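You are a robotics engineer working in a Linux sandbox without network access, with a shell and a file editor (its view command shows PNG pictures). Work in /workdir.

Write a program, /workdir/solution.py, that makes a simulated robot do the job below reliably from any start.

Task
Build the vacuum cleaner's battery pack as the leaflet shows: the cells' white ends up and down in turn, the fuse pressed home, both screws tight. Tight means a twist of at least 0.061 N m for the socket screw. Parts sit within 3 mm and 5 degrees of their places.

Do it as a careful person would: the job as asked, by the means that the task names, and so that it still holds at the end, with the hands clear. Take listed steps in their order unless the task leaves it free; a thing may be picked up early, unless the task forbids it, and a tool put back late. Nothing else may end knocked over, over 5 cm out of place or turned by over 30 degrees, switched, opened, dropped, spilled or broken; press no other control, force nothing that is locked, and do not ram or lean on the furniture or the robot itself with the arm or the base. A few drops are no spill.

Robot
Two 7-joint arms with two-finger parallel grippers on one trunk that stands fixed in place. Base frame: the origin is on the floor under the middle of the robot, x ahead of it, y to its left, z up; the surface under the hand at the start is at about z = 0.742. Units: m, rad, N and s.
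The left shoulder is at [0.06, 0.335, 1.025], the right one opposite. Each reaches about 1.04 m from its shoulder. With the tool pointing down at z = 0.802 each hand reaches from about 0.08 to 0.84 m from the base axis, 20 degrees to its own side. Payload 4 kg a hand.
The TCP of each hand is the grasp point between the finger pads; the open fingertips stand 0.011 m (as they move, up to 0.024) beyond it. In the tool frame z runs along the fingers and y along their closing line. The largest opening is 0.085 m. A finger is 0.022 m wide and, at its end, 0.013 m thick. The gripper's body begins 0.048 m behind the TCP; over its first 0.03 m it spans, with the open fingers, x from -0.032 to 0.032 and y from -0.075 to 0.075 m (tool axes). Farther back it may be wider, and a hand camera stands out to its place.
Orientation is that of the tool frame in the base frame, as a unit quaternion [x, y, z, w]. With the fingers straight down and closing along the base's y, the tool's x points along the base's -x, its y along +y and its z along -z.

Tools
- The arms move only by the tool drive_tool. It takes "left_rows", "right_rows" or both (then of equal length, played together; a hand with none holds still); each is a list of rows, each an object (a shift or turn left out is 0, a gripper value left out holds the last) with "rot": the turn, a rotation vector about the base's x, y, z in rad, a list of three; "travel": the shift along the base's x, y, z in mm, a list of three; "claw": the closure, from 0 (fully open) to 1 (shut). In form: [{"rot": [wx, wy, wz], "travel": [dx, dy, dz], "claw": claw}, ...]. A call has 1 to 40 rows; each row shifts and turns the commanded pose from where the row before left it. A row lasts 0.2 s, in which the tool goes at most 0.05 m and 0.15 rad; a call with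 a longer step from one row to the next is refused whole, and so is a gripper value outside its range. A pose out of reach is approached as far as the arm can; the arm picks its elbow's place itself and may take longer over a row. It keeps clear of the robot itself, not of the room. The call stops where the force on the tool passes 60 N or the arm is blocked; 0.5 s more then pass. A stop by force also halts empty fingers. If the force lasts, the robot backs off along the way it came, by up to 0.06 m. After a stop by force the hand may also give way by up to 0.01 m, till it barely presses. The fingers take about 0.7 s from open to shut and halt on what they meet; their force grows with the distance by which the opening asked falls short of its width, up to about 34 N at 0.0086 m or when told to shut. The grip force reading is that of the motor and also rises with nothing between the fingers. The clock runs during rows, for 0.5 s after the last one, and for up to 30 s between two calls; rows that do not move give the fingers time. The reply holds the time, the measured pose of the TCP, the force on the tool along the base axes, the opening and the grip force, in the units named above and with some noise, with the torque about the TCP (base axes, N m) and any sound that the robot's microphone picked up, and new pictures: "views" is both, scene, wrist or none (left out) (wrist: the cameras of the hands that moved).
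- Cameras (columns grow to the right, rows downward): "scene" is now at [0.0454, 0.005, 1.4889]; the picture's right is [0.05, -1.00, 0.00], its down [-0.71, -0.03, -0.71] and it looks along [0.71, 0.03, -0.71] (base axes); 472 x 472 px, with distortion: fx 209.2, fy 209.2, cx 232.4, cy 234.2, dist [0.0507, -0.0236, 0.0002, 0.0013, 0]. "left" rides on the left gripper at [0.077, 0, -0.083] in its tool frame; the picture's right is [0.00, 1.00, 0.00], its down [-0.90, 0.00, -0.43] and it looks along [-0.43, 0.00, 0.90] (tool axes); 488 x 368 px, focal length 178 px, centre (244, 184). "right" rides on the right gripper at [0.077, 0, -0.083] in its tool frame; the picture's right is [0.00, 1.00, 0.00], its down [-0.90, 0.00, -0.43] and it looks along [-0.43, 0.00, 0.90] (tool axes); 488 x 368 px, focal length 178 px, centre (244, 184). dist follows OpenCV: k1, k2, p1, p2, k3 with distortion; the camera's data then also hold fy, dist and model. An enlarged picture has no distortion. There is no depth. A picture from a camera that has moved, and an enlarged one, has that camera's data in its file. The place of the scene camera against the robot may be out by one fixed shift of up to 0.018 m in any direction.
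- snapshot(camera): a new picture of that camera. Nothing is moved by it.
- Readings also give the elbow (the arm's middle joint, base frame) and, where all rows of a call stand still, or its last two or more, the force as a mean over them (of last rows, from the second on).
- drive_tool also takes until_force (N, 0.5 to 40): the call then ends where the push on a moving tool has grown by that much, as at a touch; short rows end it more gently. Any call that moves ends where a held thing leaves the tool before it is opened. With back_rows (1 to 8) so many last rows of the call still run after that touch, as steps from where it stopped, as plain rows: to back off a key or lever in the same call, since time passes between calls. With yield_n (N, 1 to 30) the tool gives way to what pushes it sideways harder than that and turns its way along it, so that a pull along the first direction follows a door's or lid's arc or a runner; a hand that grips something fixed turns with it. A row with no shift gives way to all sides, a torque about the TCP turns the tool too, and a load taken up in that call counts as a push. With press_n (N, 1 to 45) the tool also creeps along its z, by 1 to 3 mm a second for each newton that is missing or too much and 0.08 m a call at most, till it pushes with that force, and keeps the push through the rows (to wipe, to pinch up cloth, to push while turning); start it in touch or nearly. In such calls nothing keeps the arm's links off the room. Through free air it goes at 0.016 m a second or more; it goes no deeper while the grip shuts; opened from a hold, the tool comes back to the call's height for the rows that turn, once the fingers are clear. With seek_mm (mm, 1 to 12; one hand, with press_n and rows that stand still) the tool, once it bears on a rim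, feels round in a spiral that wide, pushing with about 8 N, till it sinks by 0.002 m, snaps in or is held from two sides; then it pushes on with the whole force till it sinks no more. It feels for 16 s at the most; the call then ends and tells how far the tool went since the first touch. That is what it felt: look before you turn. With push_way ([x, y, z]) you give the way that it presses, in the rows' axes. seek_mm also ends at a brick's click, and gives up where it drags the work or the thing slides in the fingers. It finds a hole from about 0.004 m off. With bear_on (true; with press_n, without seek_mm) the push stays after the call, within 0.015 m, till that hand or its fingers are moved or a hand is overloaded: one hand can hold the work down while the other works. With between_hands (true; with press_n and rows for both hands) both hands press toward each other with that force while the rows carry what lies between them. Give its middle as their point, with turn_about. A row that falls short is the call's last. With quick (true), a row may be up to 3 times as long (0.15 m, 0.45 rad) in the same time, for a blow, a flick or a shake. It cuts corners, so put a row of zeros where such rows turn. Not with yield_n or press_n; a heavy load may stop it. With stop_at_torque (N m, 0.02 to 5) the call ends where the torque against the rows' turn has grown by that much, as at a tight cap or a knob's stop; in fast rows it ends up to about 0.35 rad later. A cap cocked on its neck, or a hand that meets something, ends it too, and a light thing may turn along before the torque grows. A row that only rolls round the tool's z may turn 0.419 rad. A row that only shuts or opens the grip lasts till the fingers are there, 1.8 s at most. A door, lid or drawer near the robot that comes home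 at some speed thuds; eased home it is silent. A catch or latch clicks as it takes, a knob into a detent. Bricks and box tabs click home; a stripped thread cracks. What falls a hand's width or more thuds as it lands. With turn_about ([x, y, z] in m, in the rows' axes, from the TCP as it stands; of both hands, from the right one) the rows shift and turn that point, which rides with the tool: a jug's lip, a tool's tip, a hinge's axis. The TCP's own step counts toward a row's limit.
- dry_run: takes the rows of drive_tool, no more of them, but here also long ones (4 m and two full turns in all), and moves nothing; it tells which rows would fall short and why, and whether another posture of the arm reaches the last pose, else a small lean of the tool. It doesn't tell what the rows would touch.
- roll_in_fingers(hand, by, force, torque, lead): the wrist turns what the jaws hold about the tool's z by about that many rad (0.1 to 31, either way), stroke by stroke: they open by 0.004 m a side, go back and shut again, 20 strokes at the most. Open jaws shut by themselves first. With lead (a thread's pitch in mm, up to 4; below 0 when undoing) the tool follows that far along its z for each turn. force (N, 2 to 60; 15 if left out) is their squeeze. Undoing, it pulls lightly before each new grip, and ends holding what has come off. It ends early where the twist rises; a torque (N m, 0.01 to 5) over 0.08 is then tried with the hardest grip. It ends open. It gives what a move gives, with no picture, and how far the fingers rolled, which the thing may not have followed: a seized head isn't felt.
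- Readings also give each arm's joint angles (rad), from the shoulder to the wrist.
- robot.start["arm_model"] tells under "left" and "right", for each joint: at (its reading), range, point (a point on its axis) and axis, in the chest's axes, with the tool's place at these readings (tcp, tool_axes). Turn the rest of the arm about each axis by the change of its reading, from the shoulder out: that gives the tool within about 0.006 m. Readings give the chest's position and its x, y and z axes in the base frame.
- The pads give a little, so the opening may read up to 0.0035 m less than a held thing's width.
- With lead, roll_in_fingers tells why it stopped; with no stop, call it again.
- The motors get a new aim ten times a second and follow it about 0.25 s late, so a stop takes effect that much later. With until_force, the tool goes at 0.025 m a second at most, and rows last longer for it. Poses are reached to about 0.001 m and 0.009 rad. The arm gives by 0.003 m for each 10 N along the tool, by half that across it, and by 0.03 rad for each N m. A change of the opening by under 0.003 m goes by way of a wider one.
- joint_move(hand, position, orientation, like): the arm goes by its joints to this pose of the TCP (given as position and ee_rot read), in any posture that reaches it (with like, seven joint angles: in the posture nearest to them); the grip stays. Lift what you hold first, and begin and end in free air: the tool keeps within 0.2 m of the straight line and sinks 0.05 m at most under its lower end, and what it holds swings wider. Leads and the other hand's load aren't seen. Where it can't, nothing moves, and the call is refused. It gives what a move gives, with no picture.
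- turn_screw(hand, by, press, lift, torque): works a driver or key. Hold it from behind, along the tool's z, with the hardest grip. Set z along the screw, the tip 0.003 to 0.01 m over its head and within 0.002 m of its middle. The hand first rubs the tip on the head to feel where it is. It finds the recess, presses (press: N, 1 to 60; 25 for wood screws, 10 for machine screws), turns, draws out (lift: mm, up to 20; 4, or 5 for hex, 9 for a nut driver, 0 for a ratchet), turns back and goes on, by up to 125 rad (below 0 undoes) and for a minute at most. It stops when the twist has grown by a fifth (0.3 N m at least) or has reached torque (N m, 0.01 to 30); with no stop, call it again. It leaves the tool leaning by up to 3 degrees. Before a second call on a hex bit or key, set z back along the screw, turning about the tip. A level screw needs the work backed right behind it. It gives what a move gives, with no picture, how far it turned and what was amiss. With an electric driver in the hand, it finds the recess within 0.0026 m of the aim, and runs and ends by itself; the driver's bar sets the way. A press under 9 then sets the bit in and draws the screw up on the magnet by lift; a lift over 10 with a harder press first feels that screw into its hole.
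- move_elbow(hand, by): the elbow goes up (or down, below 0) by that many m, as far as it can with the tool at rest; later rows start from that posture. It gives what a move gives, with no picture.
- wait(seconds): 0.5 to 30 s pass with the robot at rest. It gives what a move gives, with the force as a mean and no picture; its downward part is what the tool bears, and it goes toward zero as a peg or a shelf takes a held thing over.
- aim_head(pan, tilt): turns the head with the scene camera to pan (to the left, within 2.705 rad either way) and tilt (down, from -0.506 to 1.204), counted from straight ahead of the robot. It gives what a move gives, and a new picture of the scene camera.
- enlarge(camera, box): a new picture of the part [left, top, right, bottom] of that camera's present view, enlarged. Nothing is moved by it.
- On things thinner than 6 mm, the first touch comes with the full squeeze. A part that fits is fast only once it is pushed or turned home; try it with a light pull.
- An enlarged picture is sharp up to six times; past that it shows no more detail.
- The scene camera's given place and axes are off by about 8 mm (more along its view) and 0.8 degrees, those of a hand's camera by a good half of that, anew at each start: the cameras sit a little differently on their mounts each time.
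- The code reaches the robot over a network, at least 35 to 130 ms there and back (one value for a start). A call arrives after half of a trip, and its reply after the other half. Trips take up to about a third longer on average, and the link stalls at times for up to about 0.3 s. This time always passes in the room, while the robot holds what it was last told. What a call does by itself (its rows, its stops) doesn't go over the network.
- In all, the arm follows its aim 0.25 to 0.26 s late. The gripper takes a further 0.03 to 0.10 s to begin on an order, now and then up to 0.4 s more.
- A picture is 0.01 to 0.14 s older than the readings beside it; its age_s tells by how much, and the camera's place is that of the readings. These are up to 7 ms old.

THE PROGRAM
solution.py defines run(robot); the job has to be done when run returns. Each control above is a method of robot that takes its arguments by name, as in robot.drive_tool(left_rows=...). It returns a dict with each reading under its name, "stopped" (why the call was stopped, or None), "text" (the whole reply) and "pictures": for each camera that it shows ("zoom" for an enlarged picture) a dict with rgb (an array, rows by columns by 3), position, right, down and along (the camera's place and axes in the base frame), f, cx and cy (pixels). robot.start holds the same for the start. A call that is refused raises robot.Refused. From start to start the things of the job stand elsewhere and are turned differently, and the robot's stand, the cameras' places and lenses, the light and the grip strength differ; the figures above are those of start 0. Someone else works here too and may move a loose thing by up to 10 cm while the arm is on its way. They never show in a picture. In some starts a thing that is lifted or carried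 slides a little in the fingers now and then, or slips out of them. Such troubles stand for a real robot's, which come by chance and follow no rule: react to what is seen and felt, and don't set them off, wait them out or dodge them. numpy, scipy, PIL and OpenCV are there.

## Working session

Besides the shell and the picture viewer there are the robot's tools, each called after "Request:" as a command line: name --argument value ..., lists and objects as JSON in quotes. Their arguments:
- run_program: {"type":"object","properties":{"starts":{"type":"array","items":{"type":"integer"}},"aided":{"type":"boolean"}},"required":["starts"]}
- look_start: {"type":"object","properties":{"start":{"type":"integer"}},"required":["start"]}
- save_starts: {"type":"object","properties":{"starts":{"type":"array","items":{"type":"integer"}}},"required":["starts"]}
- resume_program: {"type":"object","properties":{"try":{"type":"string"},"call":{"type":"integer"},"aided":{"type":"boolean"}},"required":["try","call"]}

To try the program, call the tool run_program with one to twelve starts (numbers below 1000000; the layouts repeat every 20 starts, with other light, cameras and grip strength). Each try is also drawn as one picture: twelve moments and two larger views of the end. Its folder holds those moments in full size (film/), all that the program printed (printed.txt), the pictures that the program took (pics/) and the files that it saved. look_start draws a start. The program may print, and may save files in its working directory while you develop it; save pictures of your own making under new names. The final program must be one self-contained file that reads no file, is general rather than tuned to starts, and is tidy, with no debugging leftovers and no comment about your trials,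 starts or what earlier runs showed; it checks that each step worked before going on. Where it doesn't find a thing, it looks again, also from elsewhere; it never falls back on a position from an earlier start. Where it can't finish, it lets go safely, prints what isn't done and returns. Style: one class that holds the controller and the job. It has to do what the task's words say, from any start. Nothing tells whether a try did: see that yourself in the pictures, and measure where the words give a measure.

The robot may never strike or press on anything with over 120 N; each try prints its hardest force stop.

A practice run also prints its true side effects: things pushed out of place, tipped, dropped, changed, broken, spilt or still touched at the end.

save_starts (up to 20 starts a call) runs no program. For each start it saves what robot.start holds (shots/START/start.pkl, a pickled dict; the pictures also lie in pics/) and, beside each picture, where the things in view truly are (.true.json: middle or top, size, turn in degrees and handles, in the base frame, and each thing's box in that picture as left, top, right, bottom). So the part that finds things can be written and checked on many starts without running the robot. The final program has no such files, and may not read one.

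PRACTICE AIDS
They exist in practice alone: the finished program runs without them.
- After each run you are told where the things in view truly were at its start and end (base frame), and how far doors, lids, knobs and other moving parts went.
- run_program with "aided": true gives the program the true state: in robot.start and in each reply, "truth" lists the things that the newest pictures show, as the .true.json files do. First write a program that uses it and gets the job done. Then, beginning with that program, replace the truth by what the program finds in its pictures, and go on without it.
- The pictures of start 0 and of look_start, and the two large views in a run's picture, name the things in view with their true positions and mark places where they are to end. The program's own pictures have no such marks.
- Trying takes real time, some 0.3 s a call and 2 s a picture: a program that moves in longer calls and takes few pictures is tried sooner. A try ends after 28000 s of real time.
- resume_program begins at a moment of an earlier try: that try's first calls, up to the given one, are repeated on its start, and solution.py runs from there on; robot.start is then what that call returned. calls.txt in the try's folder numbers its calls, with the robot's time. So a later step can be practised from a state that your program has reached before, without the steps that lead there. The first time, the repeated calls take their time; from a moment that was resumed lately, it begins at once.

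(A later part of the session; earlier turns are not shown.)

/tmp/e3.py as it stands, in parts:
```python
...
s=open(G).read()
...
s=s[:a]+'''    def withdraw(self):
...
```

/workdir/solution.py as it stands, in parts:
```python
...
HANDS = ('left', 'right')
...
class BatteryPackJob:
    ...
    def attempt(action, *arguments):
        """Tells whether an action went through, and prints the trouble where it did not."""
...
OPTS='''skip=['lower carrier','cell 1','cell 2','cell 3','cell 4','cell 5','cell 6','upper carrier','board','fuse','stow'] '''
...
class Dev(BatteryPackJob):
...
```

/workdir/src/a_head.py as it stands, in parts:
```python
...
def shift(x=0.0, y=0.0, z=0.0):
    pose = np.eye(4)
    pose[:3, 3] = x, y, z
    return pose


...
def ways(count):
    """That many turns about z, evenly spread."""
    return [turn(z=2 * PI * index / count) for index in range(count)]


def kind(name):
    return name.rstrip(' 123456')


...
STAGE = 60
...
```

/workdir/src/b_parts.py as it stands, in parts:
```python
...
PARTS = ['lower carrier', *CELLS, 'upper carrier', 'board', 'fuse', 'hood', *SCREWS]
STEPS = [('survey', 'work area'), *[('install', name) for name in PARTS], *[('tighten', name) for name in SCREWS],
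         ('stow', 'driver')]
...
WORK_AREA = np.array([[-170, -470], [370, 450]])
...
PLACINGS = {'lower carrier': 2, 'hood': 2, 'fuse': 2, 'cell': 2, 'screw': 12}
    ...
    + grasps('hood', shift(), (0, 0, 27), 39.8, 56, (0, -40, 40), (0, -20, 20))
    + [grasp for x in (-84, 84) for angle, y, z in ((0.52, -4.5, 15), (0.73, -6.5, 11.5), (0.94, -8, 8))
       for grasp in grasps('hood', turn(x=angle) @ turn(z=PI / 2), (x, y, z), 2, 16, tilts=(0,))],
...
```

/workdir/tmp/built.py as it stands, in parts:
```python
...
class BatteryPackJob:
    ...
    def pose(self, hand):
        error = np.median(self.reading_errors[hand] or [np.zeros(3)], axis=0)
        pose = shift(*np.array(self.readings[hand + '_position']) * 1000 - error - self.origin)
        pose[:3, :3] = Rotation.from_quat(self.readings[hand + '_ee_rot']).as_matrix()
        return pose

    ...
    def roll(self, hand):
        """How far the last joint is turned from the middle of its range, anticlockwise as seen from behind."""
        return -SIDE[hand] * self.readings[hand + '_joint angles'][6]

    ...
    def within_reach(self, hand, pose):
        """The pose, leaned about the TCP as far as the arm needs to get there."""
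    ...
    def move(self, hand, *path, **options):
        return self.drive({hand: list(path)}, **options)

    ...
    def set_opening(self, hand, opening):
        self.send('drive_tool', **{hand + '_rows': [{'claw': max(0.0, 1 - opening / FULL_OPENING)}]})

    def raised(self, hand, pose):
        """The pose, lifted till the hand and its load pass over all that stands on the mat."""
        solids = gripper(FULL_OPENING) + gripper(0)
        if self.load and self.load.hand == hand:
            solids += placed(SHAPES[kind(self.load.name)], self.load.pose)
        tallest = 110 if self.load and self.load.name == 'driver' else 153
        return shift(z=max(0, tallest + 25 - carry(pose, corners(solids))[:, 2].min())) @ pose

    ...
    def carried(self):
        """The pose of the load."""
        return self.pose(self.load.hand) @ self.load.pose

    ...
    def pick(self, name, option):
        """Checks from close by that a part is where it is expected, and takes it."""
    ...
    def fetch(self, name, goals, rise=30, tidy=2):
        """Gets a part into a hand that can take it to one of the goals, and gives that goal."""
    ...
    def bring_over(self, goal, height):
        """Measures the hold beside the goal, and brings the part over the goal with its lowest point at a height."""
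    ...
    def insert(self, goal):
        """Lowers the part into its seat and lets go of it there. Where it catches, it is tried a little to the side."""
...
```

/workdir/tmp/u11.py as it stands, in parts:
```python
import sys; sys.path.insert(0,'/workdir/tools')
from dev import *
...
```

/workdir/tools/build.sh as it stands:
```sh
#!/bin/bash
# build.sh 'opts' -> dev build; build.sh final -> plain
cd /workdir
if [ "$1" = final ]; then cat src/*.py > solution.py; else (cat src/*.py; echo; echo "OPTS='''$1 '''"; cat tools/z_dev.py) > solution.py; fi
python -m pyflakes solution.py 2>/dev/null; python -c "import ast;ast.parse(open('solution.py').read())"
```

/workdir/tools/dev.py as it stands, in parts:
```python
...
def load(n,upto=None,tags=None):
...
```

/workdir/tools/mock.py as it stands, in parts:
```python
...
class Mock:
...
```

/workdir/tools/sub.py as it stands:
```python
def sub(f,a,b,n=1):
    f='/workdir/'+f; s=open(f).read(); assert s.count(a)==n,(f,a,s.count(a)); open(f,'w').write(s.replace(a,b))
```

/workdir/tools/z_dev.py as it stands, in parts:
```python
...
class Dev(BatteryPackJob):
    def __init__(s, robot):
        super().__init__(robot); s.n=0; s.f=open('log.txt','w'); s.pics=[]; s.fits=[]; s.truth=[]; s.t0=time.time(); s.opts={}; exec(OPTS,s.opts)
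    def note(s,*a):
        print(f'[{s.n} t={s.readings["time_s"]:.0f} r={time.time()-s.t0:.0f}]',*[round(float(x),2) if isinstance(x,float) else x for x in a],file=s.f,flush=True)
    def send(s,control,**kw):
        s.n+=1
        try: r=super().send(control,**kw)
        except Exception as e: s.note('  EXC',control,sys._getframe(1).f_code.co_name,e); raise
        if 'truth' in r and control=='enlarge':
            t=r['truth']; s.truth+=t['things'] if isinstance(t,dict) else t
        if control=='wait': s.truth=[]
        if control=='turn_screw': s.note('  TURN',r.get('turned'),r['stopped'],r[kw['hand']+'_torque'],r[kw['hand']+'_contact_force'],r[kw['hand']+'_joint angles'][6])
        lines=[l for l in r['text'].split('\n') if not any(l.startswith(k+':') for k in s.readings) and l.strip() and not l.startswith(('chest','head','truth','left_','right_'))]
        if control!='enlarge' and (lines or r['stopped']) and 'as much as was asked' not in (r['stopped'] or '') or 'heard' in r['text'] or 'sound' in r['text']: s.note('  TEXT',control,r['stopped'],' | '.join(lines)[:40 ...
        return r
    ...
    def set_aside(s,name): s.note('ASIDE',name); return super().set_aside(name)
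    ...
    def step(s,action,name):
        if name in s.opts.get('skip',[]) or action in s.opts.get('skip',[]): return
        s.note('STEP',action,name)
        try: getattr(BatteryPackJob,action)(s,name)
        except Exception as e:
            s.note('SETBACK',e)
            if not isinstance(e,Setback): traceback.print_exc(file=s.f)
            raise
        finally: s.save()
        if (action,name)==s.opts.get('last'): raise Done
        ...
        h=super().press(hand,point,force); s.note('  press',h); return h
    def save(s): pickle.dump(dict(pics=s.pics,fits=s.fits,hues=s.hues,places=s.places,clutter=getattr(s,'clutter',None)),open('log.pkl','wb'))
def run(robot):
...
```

```bash
cd /workdir; cat > tmp/ed.py <<'E'
import sys; sys.path.insert(0,'/workdir/tools')
from sub import sub
sub('src/b_parts.py',"((0.52, -4.5, 15), (0.73, -6.5, 11.5), (0.94, -8, 8))","((0.52, -5.4, 13), (0.73, -7.6, 9.5), (0.94, -9.2, 6.5))")
z='tools/z_dev.py'
sub(z,"exec(OPTS,s.opts)\n","""exec(OPTS,s.opts)
        if 'variants' in s.opts:
            import os
            for i in range(99):
                try: os.close(os.open(f'/workdir/tmp/lock{i}',os.O_CREAT|os.O_EXCL)); break
                except FileExistsError: pass
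            s.opts.update(s.opts['variants'][i%len(s.opts['variants'])]); s.note('VARIANT',i)
        globals()['TRIES']=s.opts.get('tries',3); s.to_drop=list(s.opts.get('drop',[]))
""")
sub(z,"        try: getattr(BatteryPackJob,action)(s,name)\n","""        try:
            if action=='install' and name in s.opts.get('dry',[]):
                seat=s.places['base']@shift(z=64); s.bring_over(s.fetch(name,[seat@w for w in ways(PLACINGS.get(kind(name),1))]),120); s.set_aside(name)
            else: getattr(BatteryPackJob,action)(s,name)
""")
sub(z,"    def save(s):","""    def pick(s,name,option):
        super().pick(name,option)
        if name in s.to_drop:
            s.to_drop.remove(name); h=option.hand; p=s.pose(h); way=s.places['base'][:2,3]+[STAGE,0]-p[:2,3]
            s.move(h,s.within_reach(h,s.raised(h,p))); s.move(h,s.within_reach(h,shift(*way*s.opts.get('share',.3))@s.pose(h)))
            s.note('DROP',name,s.carried()[:3,3])
            try: s.set_opening(h,option.grasp.width+6)
            finally: s.send('wait',seconds=2)
    def state(s,tag):
        h=s.load.hand; s.note('  S',tag,'tip',s.carried()[:3,3]-np.r_[s.head,0],f'roll {s.roll(h):.2f}',s.readings[h+'_contact_force'],s.readings[h+'_torque'][2])
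    def aim(s,name,nudge,height):
        super().aim(name,nudge,height); s.head=s.places[name][:2,3]; x=''
        for e in s.truth:
            c=np.array(e['centre'])*1000-s.origin
            if e['name']=='socket screw' and norm(c[:2]-s.head)<20: x=f" screw {c[:2]-s.head} top {e['foot_top_z'][1]*1000-742:.0f} est {s.places[name][2,3]+21:.1f}"+x
            if e['name']=='pack hood': x+=f" hood {e['foot_top_z'][1]*1000-742:.0f}/{e['tilt']}"
        s.state('aim'+x)
    def stroke(s,angle):
        if angle>1: s.state('down')
        r=super().stroke(angle); s.state(f'stroke {r}'); return r
    def draw_out(s,height): super().draw_out(height); s.state('out')
    def save(s):""")
sub(z,"        j.run()\n","""        j.run()
        while j.opts.get('persist') and (left:=[x for x in STEPS if x not in j.done]): j.note('GIVEN UP',left[0]); j.done.add(left[0]); j.tried=None; j.run()
""")
sub(z,"and 'as much as was asked' not in (r['stopped'] or '')","and 'as was asked' not in (r['stopped'] or '') and 'amount asked' not in (r['stopped'] or '')")
E
python tmp/ed.py; timeout 100 python tmp/u11.py 2>&1 | head -3; cat tools/mock.py | head -40
```

```text
pinch 168 cost 0.3 wall gap 2.3 lowest 4.9 tool z [ 0.   -0.87 -0.5 ]
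pinch 170 cost 0.4 wall gap 1.3 lowest 4.1 tool z [ 0.   -0.75 -0.67]
pinch 172 cost 0.4 wall gap -0.0 lowest 4.2 tool z [ 0.   -0.59 -0.81]
"""Kinematic stand-in for the robot: catches Python errors before a real try."""
import sys,pickle,numpy as np,os,copy
from scipy.spatial.transform import Rotation as Rot
class Mock:
    class Refused(Exception): pass
    def __init__(s,n):
        s.start=pickle.load(open(f'/workdir/shots/{n}/start.pkl','rb')); s.start['truth']=__import__('json').load(open(f'/workdir/shots/{n}/pics/000_scene.true.json'))['things']; s.s={k:v for k,v in s.start.items() if k not in('pictures','arm_model')}
    def drive_tool(s,**kw):
        for h in('left','right'):
            rows=kw.get(h+'_rows')
            if rows is None: continue
            assert 1<=len(rows)<=40
            for r in rows:
                assert np.linalg.norm(r.get('travel',[0]*3))<=50.01 and np.linalg.norm(r.get('rot',[0]*3))<=.42
                s.s[h+'_position']=list(np.array(s.s[h+'_position'])+np.array(r.get('travel',[0]*3))/1000)
                s.s[h+'_ee_rot']=list((Rot.from_rotvec(r.get('rot',[0]*3))*Rot.from_quat(s.s[h+'_ee_rot'])).as_quat())
                s.s[h+'_joint angles']=list(s.s[h+'_joint angles'][:6])+[s.s[h+'_joint angles'][6]-(1 if h=='left' else -1)*r.get('rot',[0]*3)[2]]
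                if 'claw' in r: s.s[h+'_width']=.0852*(1-r['claw'])
        return dict(s.s,pictures={})
    def __getattr__(s,name):
        if name in('snapshot','enlarge'): return lambda **k: dict(stopped=None,text='',pictures={'zoom':s.start['pictures'][k['camera']]})
        return lambda **k: dict(s.s,pictures={})
if __name__=='__main__':
    os.chdir('/workdir/tmp'); g={}; exec(compile(open('/workdir/solution.py').read(),'solution.py','exec'),g); g['run'](Mock(int(sys.argv[1]))); print('mock ok')
```

```bash
cd /workdir; sed -i 's/(0.73, -7.6, 9.5), (0.94, -9.2, 6.5)/(0.73, -7.9, 9.5), (0.94, -9.2, 5)/' src/b_parts.py
tools/build.sh "
D=dict(persist=True,drop=['lower carrier','cell 1','upper carrier','fuse','hood','screw 1','driver'],dry=['upper carrier','fuse'],skip=['cell 3','cell 5','cell 2','cell 4','cell 6','board'],tries=3)
variants=[D,{},D,{}]"
cat > tmp/m1.py <<'E'
import sys,os; sys.path.insert(0,'/workdir/tools'); os.chdir('/workdir/tmp')
from mock import Mock
exec(open('/workdir/solution.py').read())
L=pickle.load(open('/workdir/runs/021_start11/log.pkl','rb'))
m=Mock(11); m.start.update(stopped=None,text=''); m.s.update(stopped=None,text=''); j=Dev(m); j.places=L['places']; j.clutter=L['clutter']; j.area=WORK_AREA+j.places['base'][:2,3]
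j.to_drop=[]; j.look=lambda *a: [SimpleNamespace(tool=j.pose(h)) for h in HANDS]; j.fit=lambda s,p,*a,**k:(p,1.); j.recognise=lambda *a:True
so=j.set_opening; j.set_opening=lambda h,o: so(h,max(o,23))
j.done={('install',n) for n in PARTS}
print(j.attempt(j.tighten,'screw 1'),j.attempt(j.stow,'driver'))
E
timeout 200 python tmp/m1.py; tail -22 tmp/log.txt | cut -c1-150; rm -f tmp/lock*
```

```text
Setback in tighten screw 1: 
False True
[0 t=0 r=0] VARIANT 4
[0 t=0 r=0] STEP tighten screw 1
[0 t=0 r=1]   plan driver 1.56 right 4 right 4 ()
[5 t=0 r=1]   grip driver right 23.0 [-0.5, 0.3, 0.2]
[9 t=0 r=1]   EXC drive_tool drive 
[9 t=0 r=1] SETBACK 
Traceback (most recent call last):
  File "<string>", line 1383, in step
  File "<string>", line 1223, in tighten
  File "<string>", line 1192, in spin
  File "<string>", line 467, in move
  File "<string>", line 461, in drive
  File "<string>", line 1326, in send
  File "<string>", line 373, in send
  File "/workdir/tools/mock.py", line 14, in drive_tool
    assert np.linalg.norm(r.get('travel',[0]*3))<=50.01 and np.linalg.norm(r.get('rot',[0]*3))<=.42
           ^^^^^^^^^^^^^^^^^^^^^^^^^^^^^^^^^^^^^^^^^^^^^^^^^^^^^^^^^^^^^^^^^^^^^^^^^^^^^^^^^^^^^^^^
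AssertionError
[9 t=0 r=1] STEP stow driver
[11 t=0 r=1]   plan driver -0.27 right 4 right 4 ()
[16 t=0 r=2]   feel insert False [0. 0. 0.] [-0.5, 0.3, 0.2]
[17 t=0 r=2]   over -3.0 [-0.5, 0.3, 0.2]
```

```bash
cd /workdir; sed -i 's/<=.42$/<=(.45 if kw.get("quick") else .15)/' tools/mock.py; timeout 200 python tmp/m1.py; tail -12 tmp/log.txt | cut -c1-150; rm -f tmp/lock*
```

```text
Setback in tighten screw 1: the screw 1 does not get tight
False True
[116 t=0 r=2]   S down tip [ -0.   -1.1 170. ] roll 2.90 [-0.5, 0.3, 0.2] 0.0
[117 t=0 r=2]   S stroke False tip [ -0.   -1.1 170. ] roll -2.34 [-0.5, 0.3, 0.2] 0.0
[121 t=0 r=2]   S out tip [ -0.   -1.1 174.2] roll -2.29 [-0.5, 0.3, 0.2] 0.0
[123 t=0 r=2]   S aim tip [ -0.   -0.2 174.4] roll 2.90 [-0.5, 0.3, 0.2] 0.0
[124 t=0 r=2]   S down tip [ -0.   -0.2 174.4] roll 2.90 [-0.5, 0.3, 0.2] 0.0
[125 t=0 r=2]   S stroke False tip [ -0.   -0.2 174.4] roll -2.34 [-0.5, 0.3, 0.2] 0.0
[129 t=0 r=2]   S out tip [ -0.   -0.2 178.6] roll -2.29 [-0.5, 0.3, 0.2] 0.0
[129 t=0 r=2] SETBACK the screw 1 does not get tight
[129 t=0 r=2] STEP stow driver
[131 t=0 r=2]   plan driver -0.27 right 4 right 4 ()
[136 t=0 r=3]   feel insert False [-0.  0. -0.] [-0.5, 0.3, 0.2]
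[137 t=0 r=3]   over -3.0 [-0.5, 0.3, 0.2]
```

Request:
run_program --starts '[21,32,25,36]' --aided true

```text
start 21: the program ran to its end; ended at 1332 s after 794 calls; force stops 0; side effects: pk base tipped; picture: runs/023_start21/film.png
truly, at the start (base frame, m): lower cell carrier middle [0.646, 0.372, 0.748], turned -33.0 degrees; pack cell middle [0.49, -0.138, 0.755], turned -81.0 degrees; pack cell middle [0.495, -0.17, 0.755], turned -81.0 degrees; pack cell middle [0.5, -0.203, 0.755], turned -81.0 degrees; pack cell middle [0.505, -0.235, 0.755], turned -81.0 degrees; pack cell middle [0.51, -0.268, 0.755], turned -81.0 degrees; pack cell middle [0.516, -0.301, 0.755], turned -81.0 degrees; upper cell carrier middle [0.46, 0.29, 0.75], turned 94.0 degrees; protection board middle [0.639, 0.174, 0.747], turned 84.0 degrees; pack hood middle [0.723, 0.201, 0.787], turned 78.0 degrees; pack fuse middle [0.63, -0.052, 0.744], turned -121.0 degrees; socket screw middle [0.466, 0.111, 0.752], turned -21.0 degrees; hex screwdriver middle [0.67, -0.263, 0.823], turned -78.0 degrees; new cell tray middle [0.503, -0.219, 0.747], turned -81.0 degrees; screw block middle [0.655, -0.145, 0.748], turned -90.0 degrees; screwdriver stand middle [0.671, -0.265, 0.765], turned -78.0 degrees
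truly, at the end (base frame, m): lower cell carrier middle [0.475, 0.165, 0.754], turned 6.0 degrees; pack cell middle [0.593, -0.145, 0.751], turned -161.0 degrees; pack cell middle [0.494, -0.168, 0.755], turned -81.0 degrees; pack cell middle [0.5, -0.201, 0.755], turned -81.0 degrees; pack cell middle [0.505, -0.235, 0.755], turned -81.0 degrees; pack cell middle [0.51, -0.268, 0.755], turned -81.0 degrees; pack cell middle [0.516, -0.301, 0.755], turned -81.0 degrees; upper cell carrier middle [0.495, 0.294, 0.751], turned -90.0 degrees; protection board middle [0.639, 0.174, 0.747], turned 84.0 degrees; pack hood middle [0.472, 0.188, 0.768], turned -173.0 degrees; pack fuse middle [0.733, -0.105, 0.751], turned -45.0 degrees; board rest middle [0.6, 0.238, 0.748], turned -83.0 degrees; screwdriver stand middle [0.669, -0.263, 0.765], turned -78.0 degrees; new cell tray middle [0.503, -0.219, 0.747], turned -81.0 degrees; pack base middle [0.48, 0.182, 0.767], turned -173.0 degrees; screw block middle [0.656, -0.145, 0.748], turned -89.0 degrees
Setback in install lower carrier: the lower carrier has slipped out of the left hand
Setback in install cell 1: the cell 1 has slipped out of the right hand
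Setback in install cell 1: the fingers do not get around the cell 1
Setback in install cell 1: the fingers do not get around the cell 1
Not done: install cell 1, install cell 3, install cell 5, install cell 2, install cell 4, install cell 6, install upper carrier, install board, install fuse, install hood, install screw 1, install screw 2, tighten screw 1, tighten screw 2, stow driver
Setback in install upper carrier: the upper carrier has slipped out of the left hand
Setback in install fuse: the fuse has slipped out of the right hand
Setback in install hood: the hood has slipped out of the left hand
Setback in install screw 1: the screw 1 has slipped out of the left hand
Setback in tighten screw 1: the driver has slipped out of the right hand
Setback in tighten screw 1: the bit does not meet the screw 1
Setback in tighten screw 1: the bit does not meet the screw 1
Setback in free_hands: the driver has slipped out of the right hand
Not done: tighten screw 1, tighten screw 2, stow driver
Setback in tighten screw 2: the driver is not where it was
Setback in tighten screw 2: there is no way to handle the driver
Setback in tighten screw 2: there is no way to handle the driver
Not done: tighten screw 2, stow driver
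Setback in stow driver: there is no way to handle the driver
Setback in stow driver: there is no way to handle the driver
Setback in stow driver: there is no way to handle the driver
Not done: stow driver
The battery pack is built.
calls 793 pictures 136 sim 1331.7 real 1786

start 32: the program ran to its end; ended at 1553 s after 901 calls; force stops 0; side effects: none; picture: runs/023_start32/film.png
truly, at the start (base frame, m): lower cell carrier middle [0.666, 0.315, 0.748], turned -102.0 degrees; pack cell middle [0.364, -0.141, 0.755], turned -87.0 degrees; pack cell middle [0.366, -0.174, 0.755], turned -87.0 degrees; pack cell middle [0.367, -0.207, 0.755], turned -87.0 degrees; pack cell middle [0.369, -0.24, 0.755], turned -87.0 degrees; pack cell middle [0.371, -0.273, 0.755], turned -87.0 degrees; pack cell middle [0.373, -0.306, 0.755], turned -87.0 degrees; upper cell carrier middle [0.369, 0.379, 0.75], turned -64.0 degrees; protection board middle [0.673, 0.027, 0.747], turned -92.0 degrees; pack hood middle [0.567, 0.329, 0.787], turned -102.0 degrees; pack fuse middle [0.506, 0.1, 0.744], turned 164.0 degrees; socket screw middle [0.345, -0.048, 0.752], turned -171.0 degrees; socket screw middle [0.382, 0.049, 0.752], turned 78.0 degrees; board rest middle [0.5, 0.295, 0.748], turned -90.0 degrees; hex screwdriver middle [0.631, -0.188, 0.823], turned -75.0 degrees; pack base middle [0.445, 0.062, 0.79], turned -90.0 degrees
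truly, at the end (base frame, m): lower cell carrier middle [0.446, 0.055, 0.752], turned -90.0 degrees; pack cell middle [0.446, 0.108, 0.781], turned 0.0 degrees; pack cell middle [0.446, 0.065, 0.781], turned 1.0 degrees; upper cell carrier middle [0.447, 0.055, 0.815], turned -90.0 degrees; protection board middle [0.446, 0.055, 0.821], turned -90.0 degrees; pack hood middle [0.446, 0.055, 0.797], turned -90.0 degrees; pack fuse middle [0.446, 0.068, 0.828], turned -88.0 degrees; socket screw middle [0.446, 0.131, 0.836], turned 131.0 degrees; socket screw middle [0.446, -0.019, 0.836], turned 141.0 degrees; hex screwdriver middle [0.633, -0.187, 0.822], turned -72.0 degrees; board rest middle [0.5, 0.295, 0.748], turned -90.0 degrees; new cell tray middle [0.368, -0.224, 0.747], turned -87.0 degrees; screw block middle [0.555, -0.095, 0.748], turned -90.0 degrees; screwdriver stand middle [0.632, -0.189, 0.765], turned -75.0 degrees; fuse block middle [0.565, 0.095, 0.747], turned -90.0 degrees; pack base middle [0.446, 0.062, 0.79], turned -90.0 degrees
Setback in install screw 2: the screw 2 is not where it was
The battery pack is built.
calls 901 pictures 140 sim 1553.0 real 2686

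start 25: the program ran to its end; ended at 1431 s after 889 calls; force stops 0; side effects: none; picture: runs/023_start25/film.png
truly, at the start (base frame, m): lower cell carrier middle [0.311, 0.131, 0.748], turned -114.0 degrees; pack cell middle [0.358, -0.192, 0.755], turned -93.0 degrees; pack cell middle [0.357, -0.225, 0.755], turned -93.0 degrees; pack cell middle [0.355, -0.258, 0.755], turned -93.0 degrees; pack cell middle [0.354, -0.291, 0.755], turned -93.0 degrees; pack cell middle [0.352, -0.324, 0.755], turned -93.0 degrees; pack cell middle [0.35, -0.357, 0.755], turned -93.0 degrees; upper cell carrier middle [0.341, 0.288, 0.75], turned -46.0 degrees; protection board middle [0.404, 0.183, 0.747], turned 164.0 degrees; pack hood middle [0.525, 0.222, 0.787], turned 96.0 degrees; pack fuse middle [0.458, 0.107, 0.744], turned -99.0 degrees; socket screw middle [0.497, -0.247, 0.752], turned 12.0 degrees; hex screwdriver middle [0.557, -0.254, 0.823], turned -99.0 degrees; fuse block middle [0.515, 0.045, 0.747], turned -90.0 degrees; board rest middle [0.45, 0.245, 0.748], turned -90.0 degrees; screwdriver stand middle [0.558, -0.255, 0.765], turned -99.0 degrees
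truly, at the end (base frame, m): lower cell carrier middle [0.395, 0.005, 0.752], turned -90.0 degrees; pack cell middle [0.396, 0.058, 0.781], turned -1.0 degrees; pack cell middle [0.395, 0.015, 0.781], turned 0.0 degrees; upper cell carrier middle [0.395, 0.005, 0.815], turned -91.0 degrees; protection board middle [0.395, 0.006, 0.821], turned -91.0 degrees; pack hood middle [0.395, 0.005, 0.797], turned 90.0 degrees; pack fuse middle [0.395, 0.02, 0.828], turned -92.0 degrees; socket screw middle [0.395, -0.07, 0.836], turned 78.0 degrees; socket screw middle [0.395, 0.08, 0.836], turned -11.0 degrees; hex screwdriver middle [0.558, -0.255, 0.822], turned -106.0 degrees; board rest middle [0.45, 0.245, 0.748], turned -90.0 degrees; new cell tray middle [0.354, -0.274, 0.747], turned -93.0 degrees; screwdriver stand middle [0.558, -0.255, 0.765], turned -99.0 degrees; screw block middle [0.505, -0.145, 0.748], turned -90.0 degrees; fuse block middle [0.515, 0.045, 0.747], turned -90.0 degrees; pack base middle [0.395, 0.012, 0.79], turned -90.0 degrees
The battery pack is built.
calls 889 pictures 134 sim 1430.9 real 2565

start 36: the program ran to its end; ended at 1548 s after 861 calls; force stops 0; side effects: none; picture: runs/023_start36/film.png
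truly, at the start (base frame, m): lower cell carrier middle [0.413, 0.486, 0.748], turned -3.0 degrees; pack cell middle [0.444, -0.028, 0.755], turned -86.0 degrees; pack cell middle [0.446, -0.061, 0.755], turned -86.0 degrees; pack cell middle [0.449, -0.093, 0.755], turned -86.0 degrees; pack cell middle [0.451, -0.126, 0.755], turned -86.0 degrees; pack cell middle [0.453, -0.159, 0.755], turned -86.0 degrees; pack cell middle [0.455, -0.192, 0.755], turned -86.0 degrees; upper cell carrier middle [0.364, 0.178, 0.75], turned -68.0 degrees; protection board middle [0.384, 0.378, 0.747], turned -20.0 degrees; pack hood middle [0.543, 0.303, 0.787], turned 5.0 degrees; pack fuse middle [0.597, 0.124, 0.744], turned 113.0 degrees; socket screw middle [0.51, 0.074, 0.752], turned 139.0 degrees; hex screwdriver middle [0.579, -0.097, 0.823], turned -75.0 degrees; screwdriver stand middle [0.58, -0.099, 0.765], turned -75.0 degrees; new cell tray middle [0.45, -0.11, 0.747], turned -86.0 degrees; screw block middle [0.555, 0.005, 0.748], turned -90.0 degrees
truly, at the end (base frame, m): lower cell carrier middle [0.441, 0.398, 0.751], turned 0.0 degrees; pack cell middle [0.391, 0.387, 0.781], turned -91.0 degrees; pack cell middle [0.451, -0.057, 0.755], turned -87.0 degrees; pack cell middle [0.453, -0.09, 0.755], turned -87.0 degrees; pack cell middle [0.455, -0.123, 0.755], turned -87.0 degrees; pack cell middle [0.456, -0.156, 0.755], turned -87.0 degrees; pack cell middle [0.458, -0.189, 0.755], turned -87.0 degrees; upper cell carrier middle [0.591, 0.465, 0.75], turned -44.0 degrees; protection board middle [0.381, 0.372, 0.747], turned -18.0 degrees; pack hood middle [0.534, 0.383, 0.775], turned -4.0 degrees; pack fuse middle [0.557, 0.162, 0.744], turned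 102.0 degrees; socket screw middle [0.595, 0.085, 0.745], turned -121.0 degrees; board rest middle [0.499, 0.388, 0.748], turned -90.0 degrees; new cell tray middle [0.454, -0.108, 0.747], turned -87.0 degrees; screwdriver stand middle [0.58, -0.099, 0.765], turned -75.0 degrees; hex screwdriver middle [0.518, -0.009, 0.754], turned -139.0 degrees
its place
Setback in recover: there is no way to handle the cell 1
Setback in free_hands: there is no way to handle the cell 1
Not done: install cell 1, install cell 3, install cell 5, install cell 2, install cell 4, install cell 6, install upper carrier, install board, install fuse, install hood, install screw 1, install screw 2, tighten screw 1, tighten screw 2, stow driver
Setback in install upper carrier: the upper carrier is not where it was
Setback in install upper carrier: the upper carrier has slipped out of the left hand
Setback in install fuse: the fuse has slipped out of the right hand
Setback in install fuse: the fingers do not get around the fuse
Setback in install fuse: the fingers do not get around the fuse
Not done: install fuse, install hood, install screw 1, install screw 2, tighten screw 1, tighten screw 2, stow driver
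Setback in install hood: the hood has slipped out of the left hand
Setback in install hood: the hood is not where it was
Setback in install hood: the hood does not lie in the fingers as it should
Not done: install hood, install screw 1, install screw 2, tighten screw 1, tighten screw 2, stow driver
Setback in install screw 1: the screw 1 has slipped out of the right hand
Setback in install screw 1: the screw 1 is not where it was
Setback in install screw 1: the screw 1 is not where it was
Not done: install screw 1, install screw 2, tighten screw 1, tighten screw 2, stow driver
Setback in install screw 2: there is no way to handle the screw 2
Setback in install screw 2: there is no way to handle the screw 2
Setback in install screw 2: there is no way to handle the screw 2
Not done: install screw 2, tighten screw 1, tighten screw 2, stow driver
Setback in tighten screw 1: the driver has slipped out of the left hand
Setback in tighten screw 1: there is no way to handle the driver
Setback in tighten screw 1: the fingers do not get around the driver
Not done: tighten screw 1, tighten screw 2, stow driver
Setback in tighten screw 2: the fingers do not get around the driver
Setback in tighten screw 2: the right hand closed on 30 mm, which is not the driver
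Setback in tighten screw 2: there is no way to handle the driver
Not done: tighten screw 2, stow driver
Setback in stow driver: there is no way to handle the driver
Setback in stow driver: there is no way to handle the driver
Setback in stow driver: there is no way to handle the driver
Not done: stow driver
The battery pack is built.
calls 861 pictures 124 sim 1547.6 real 1756
```

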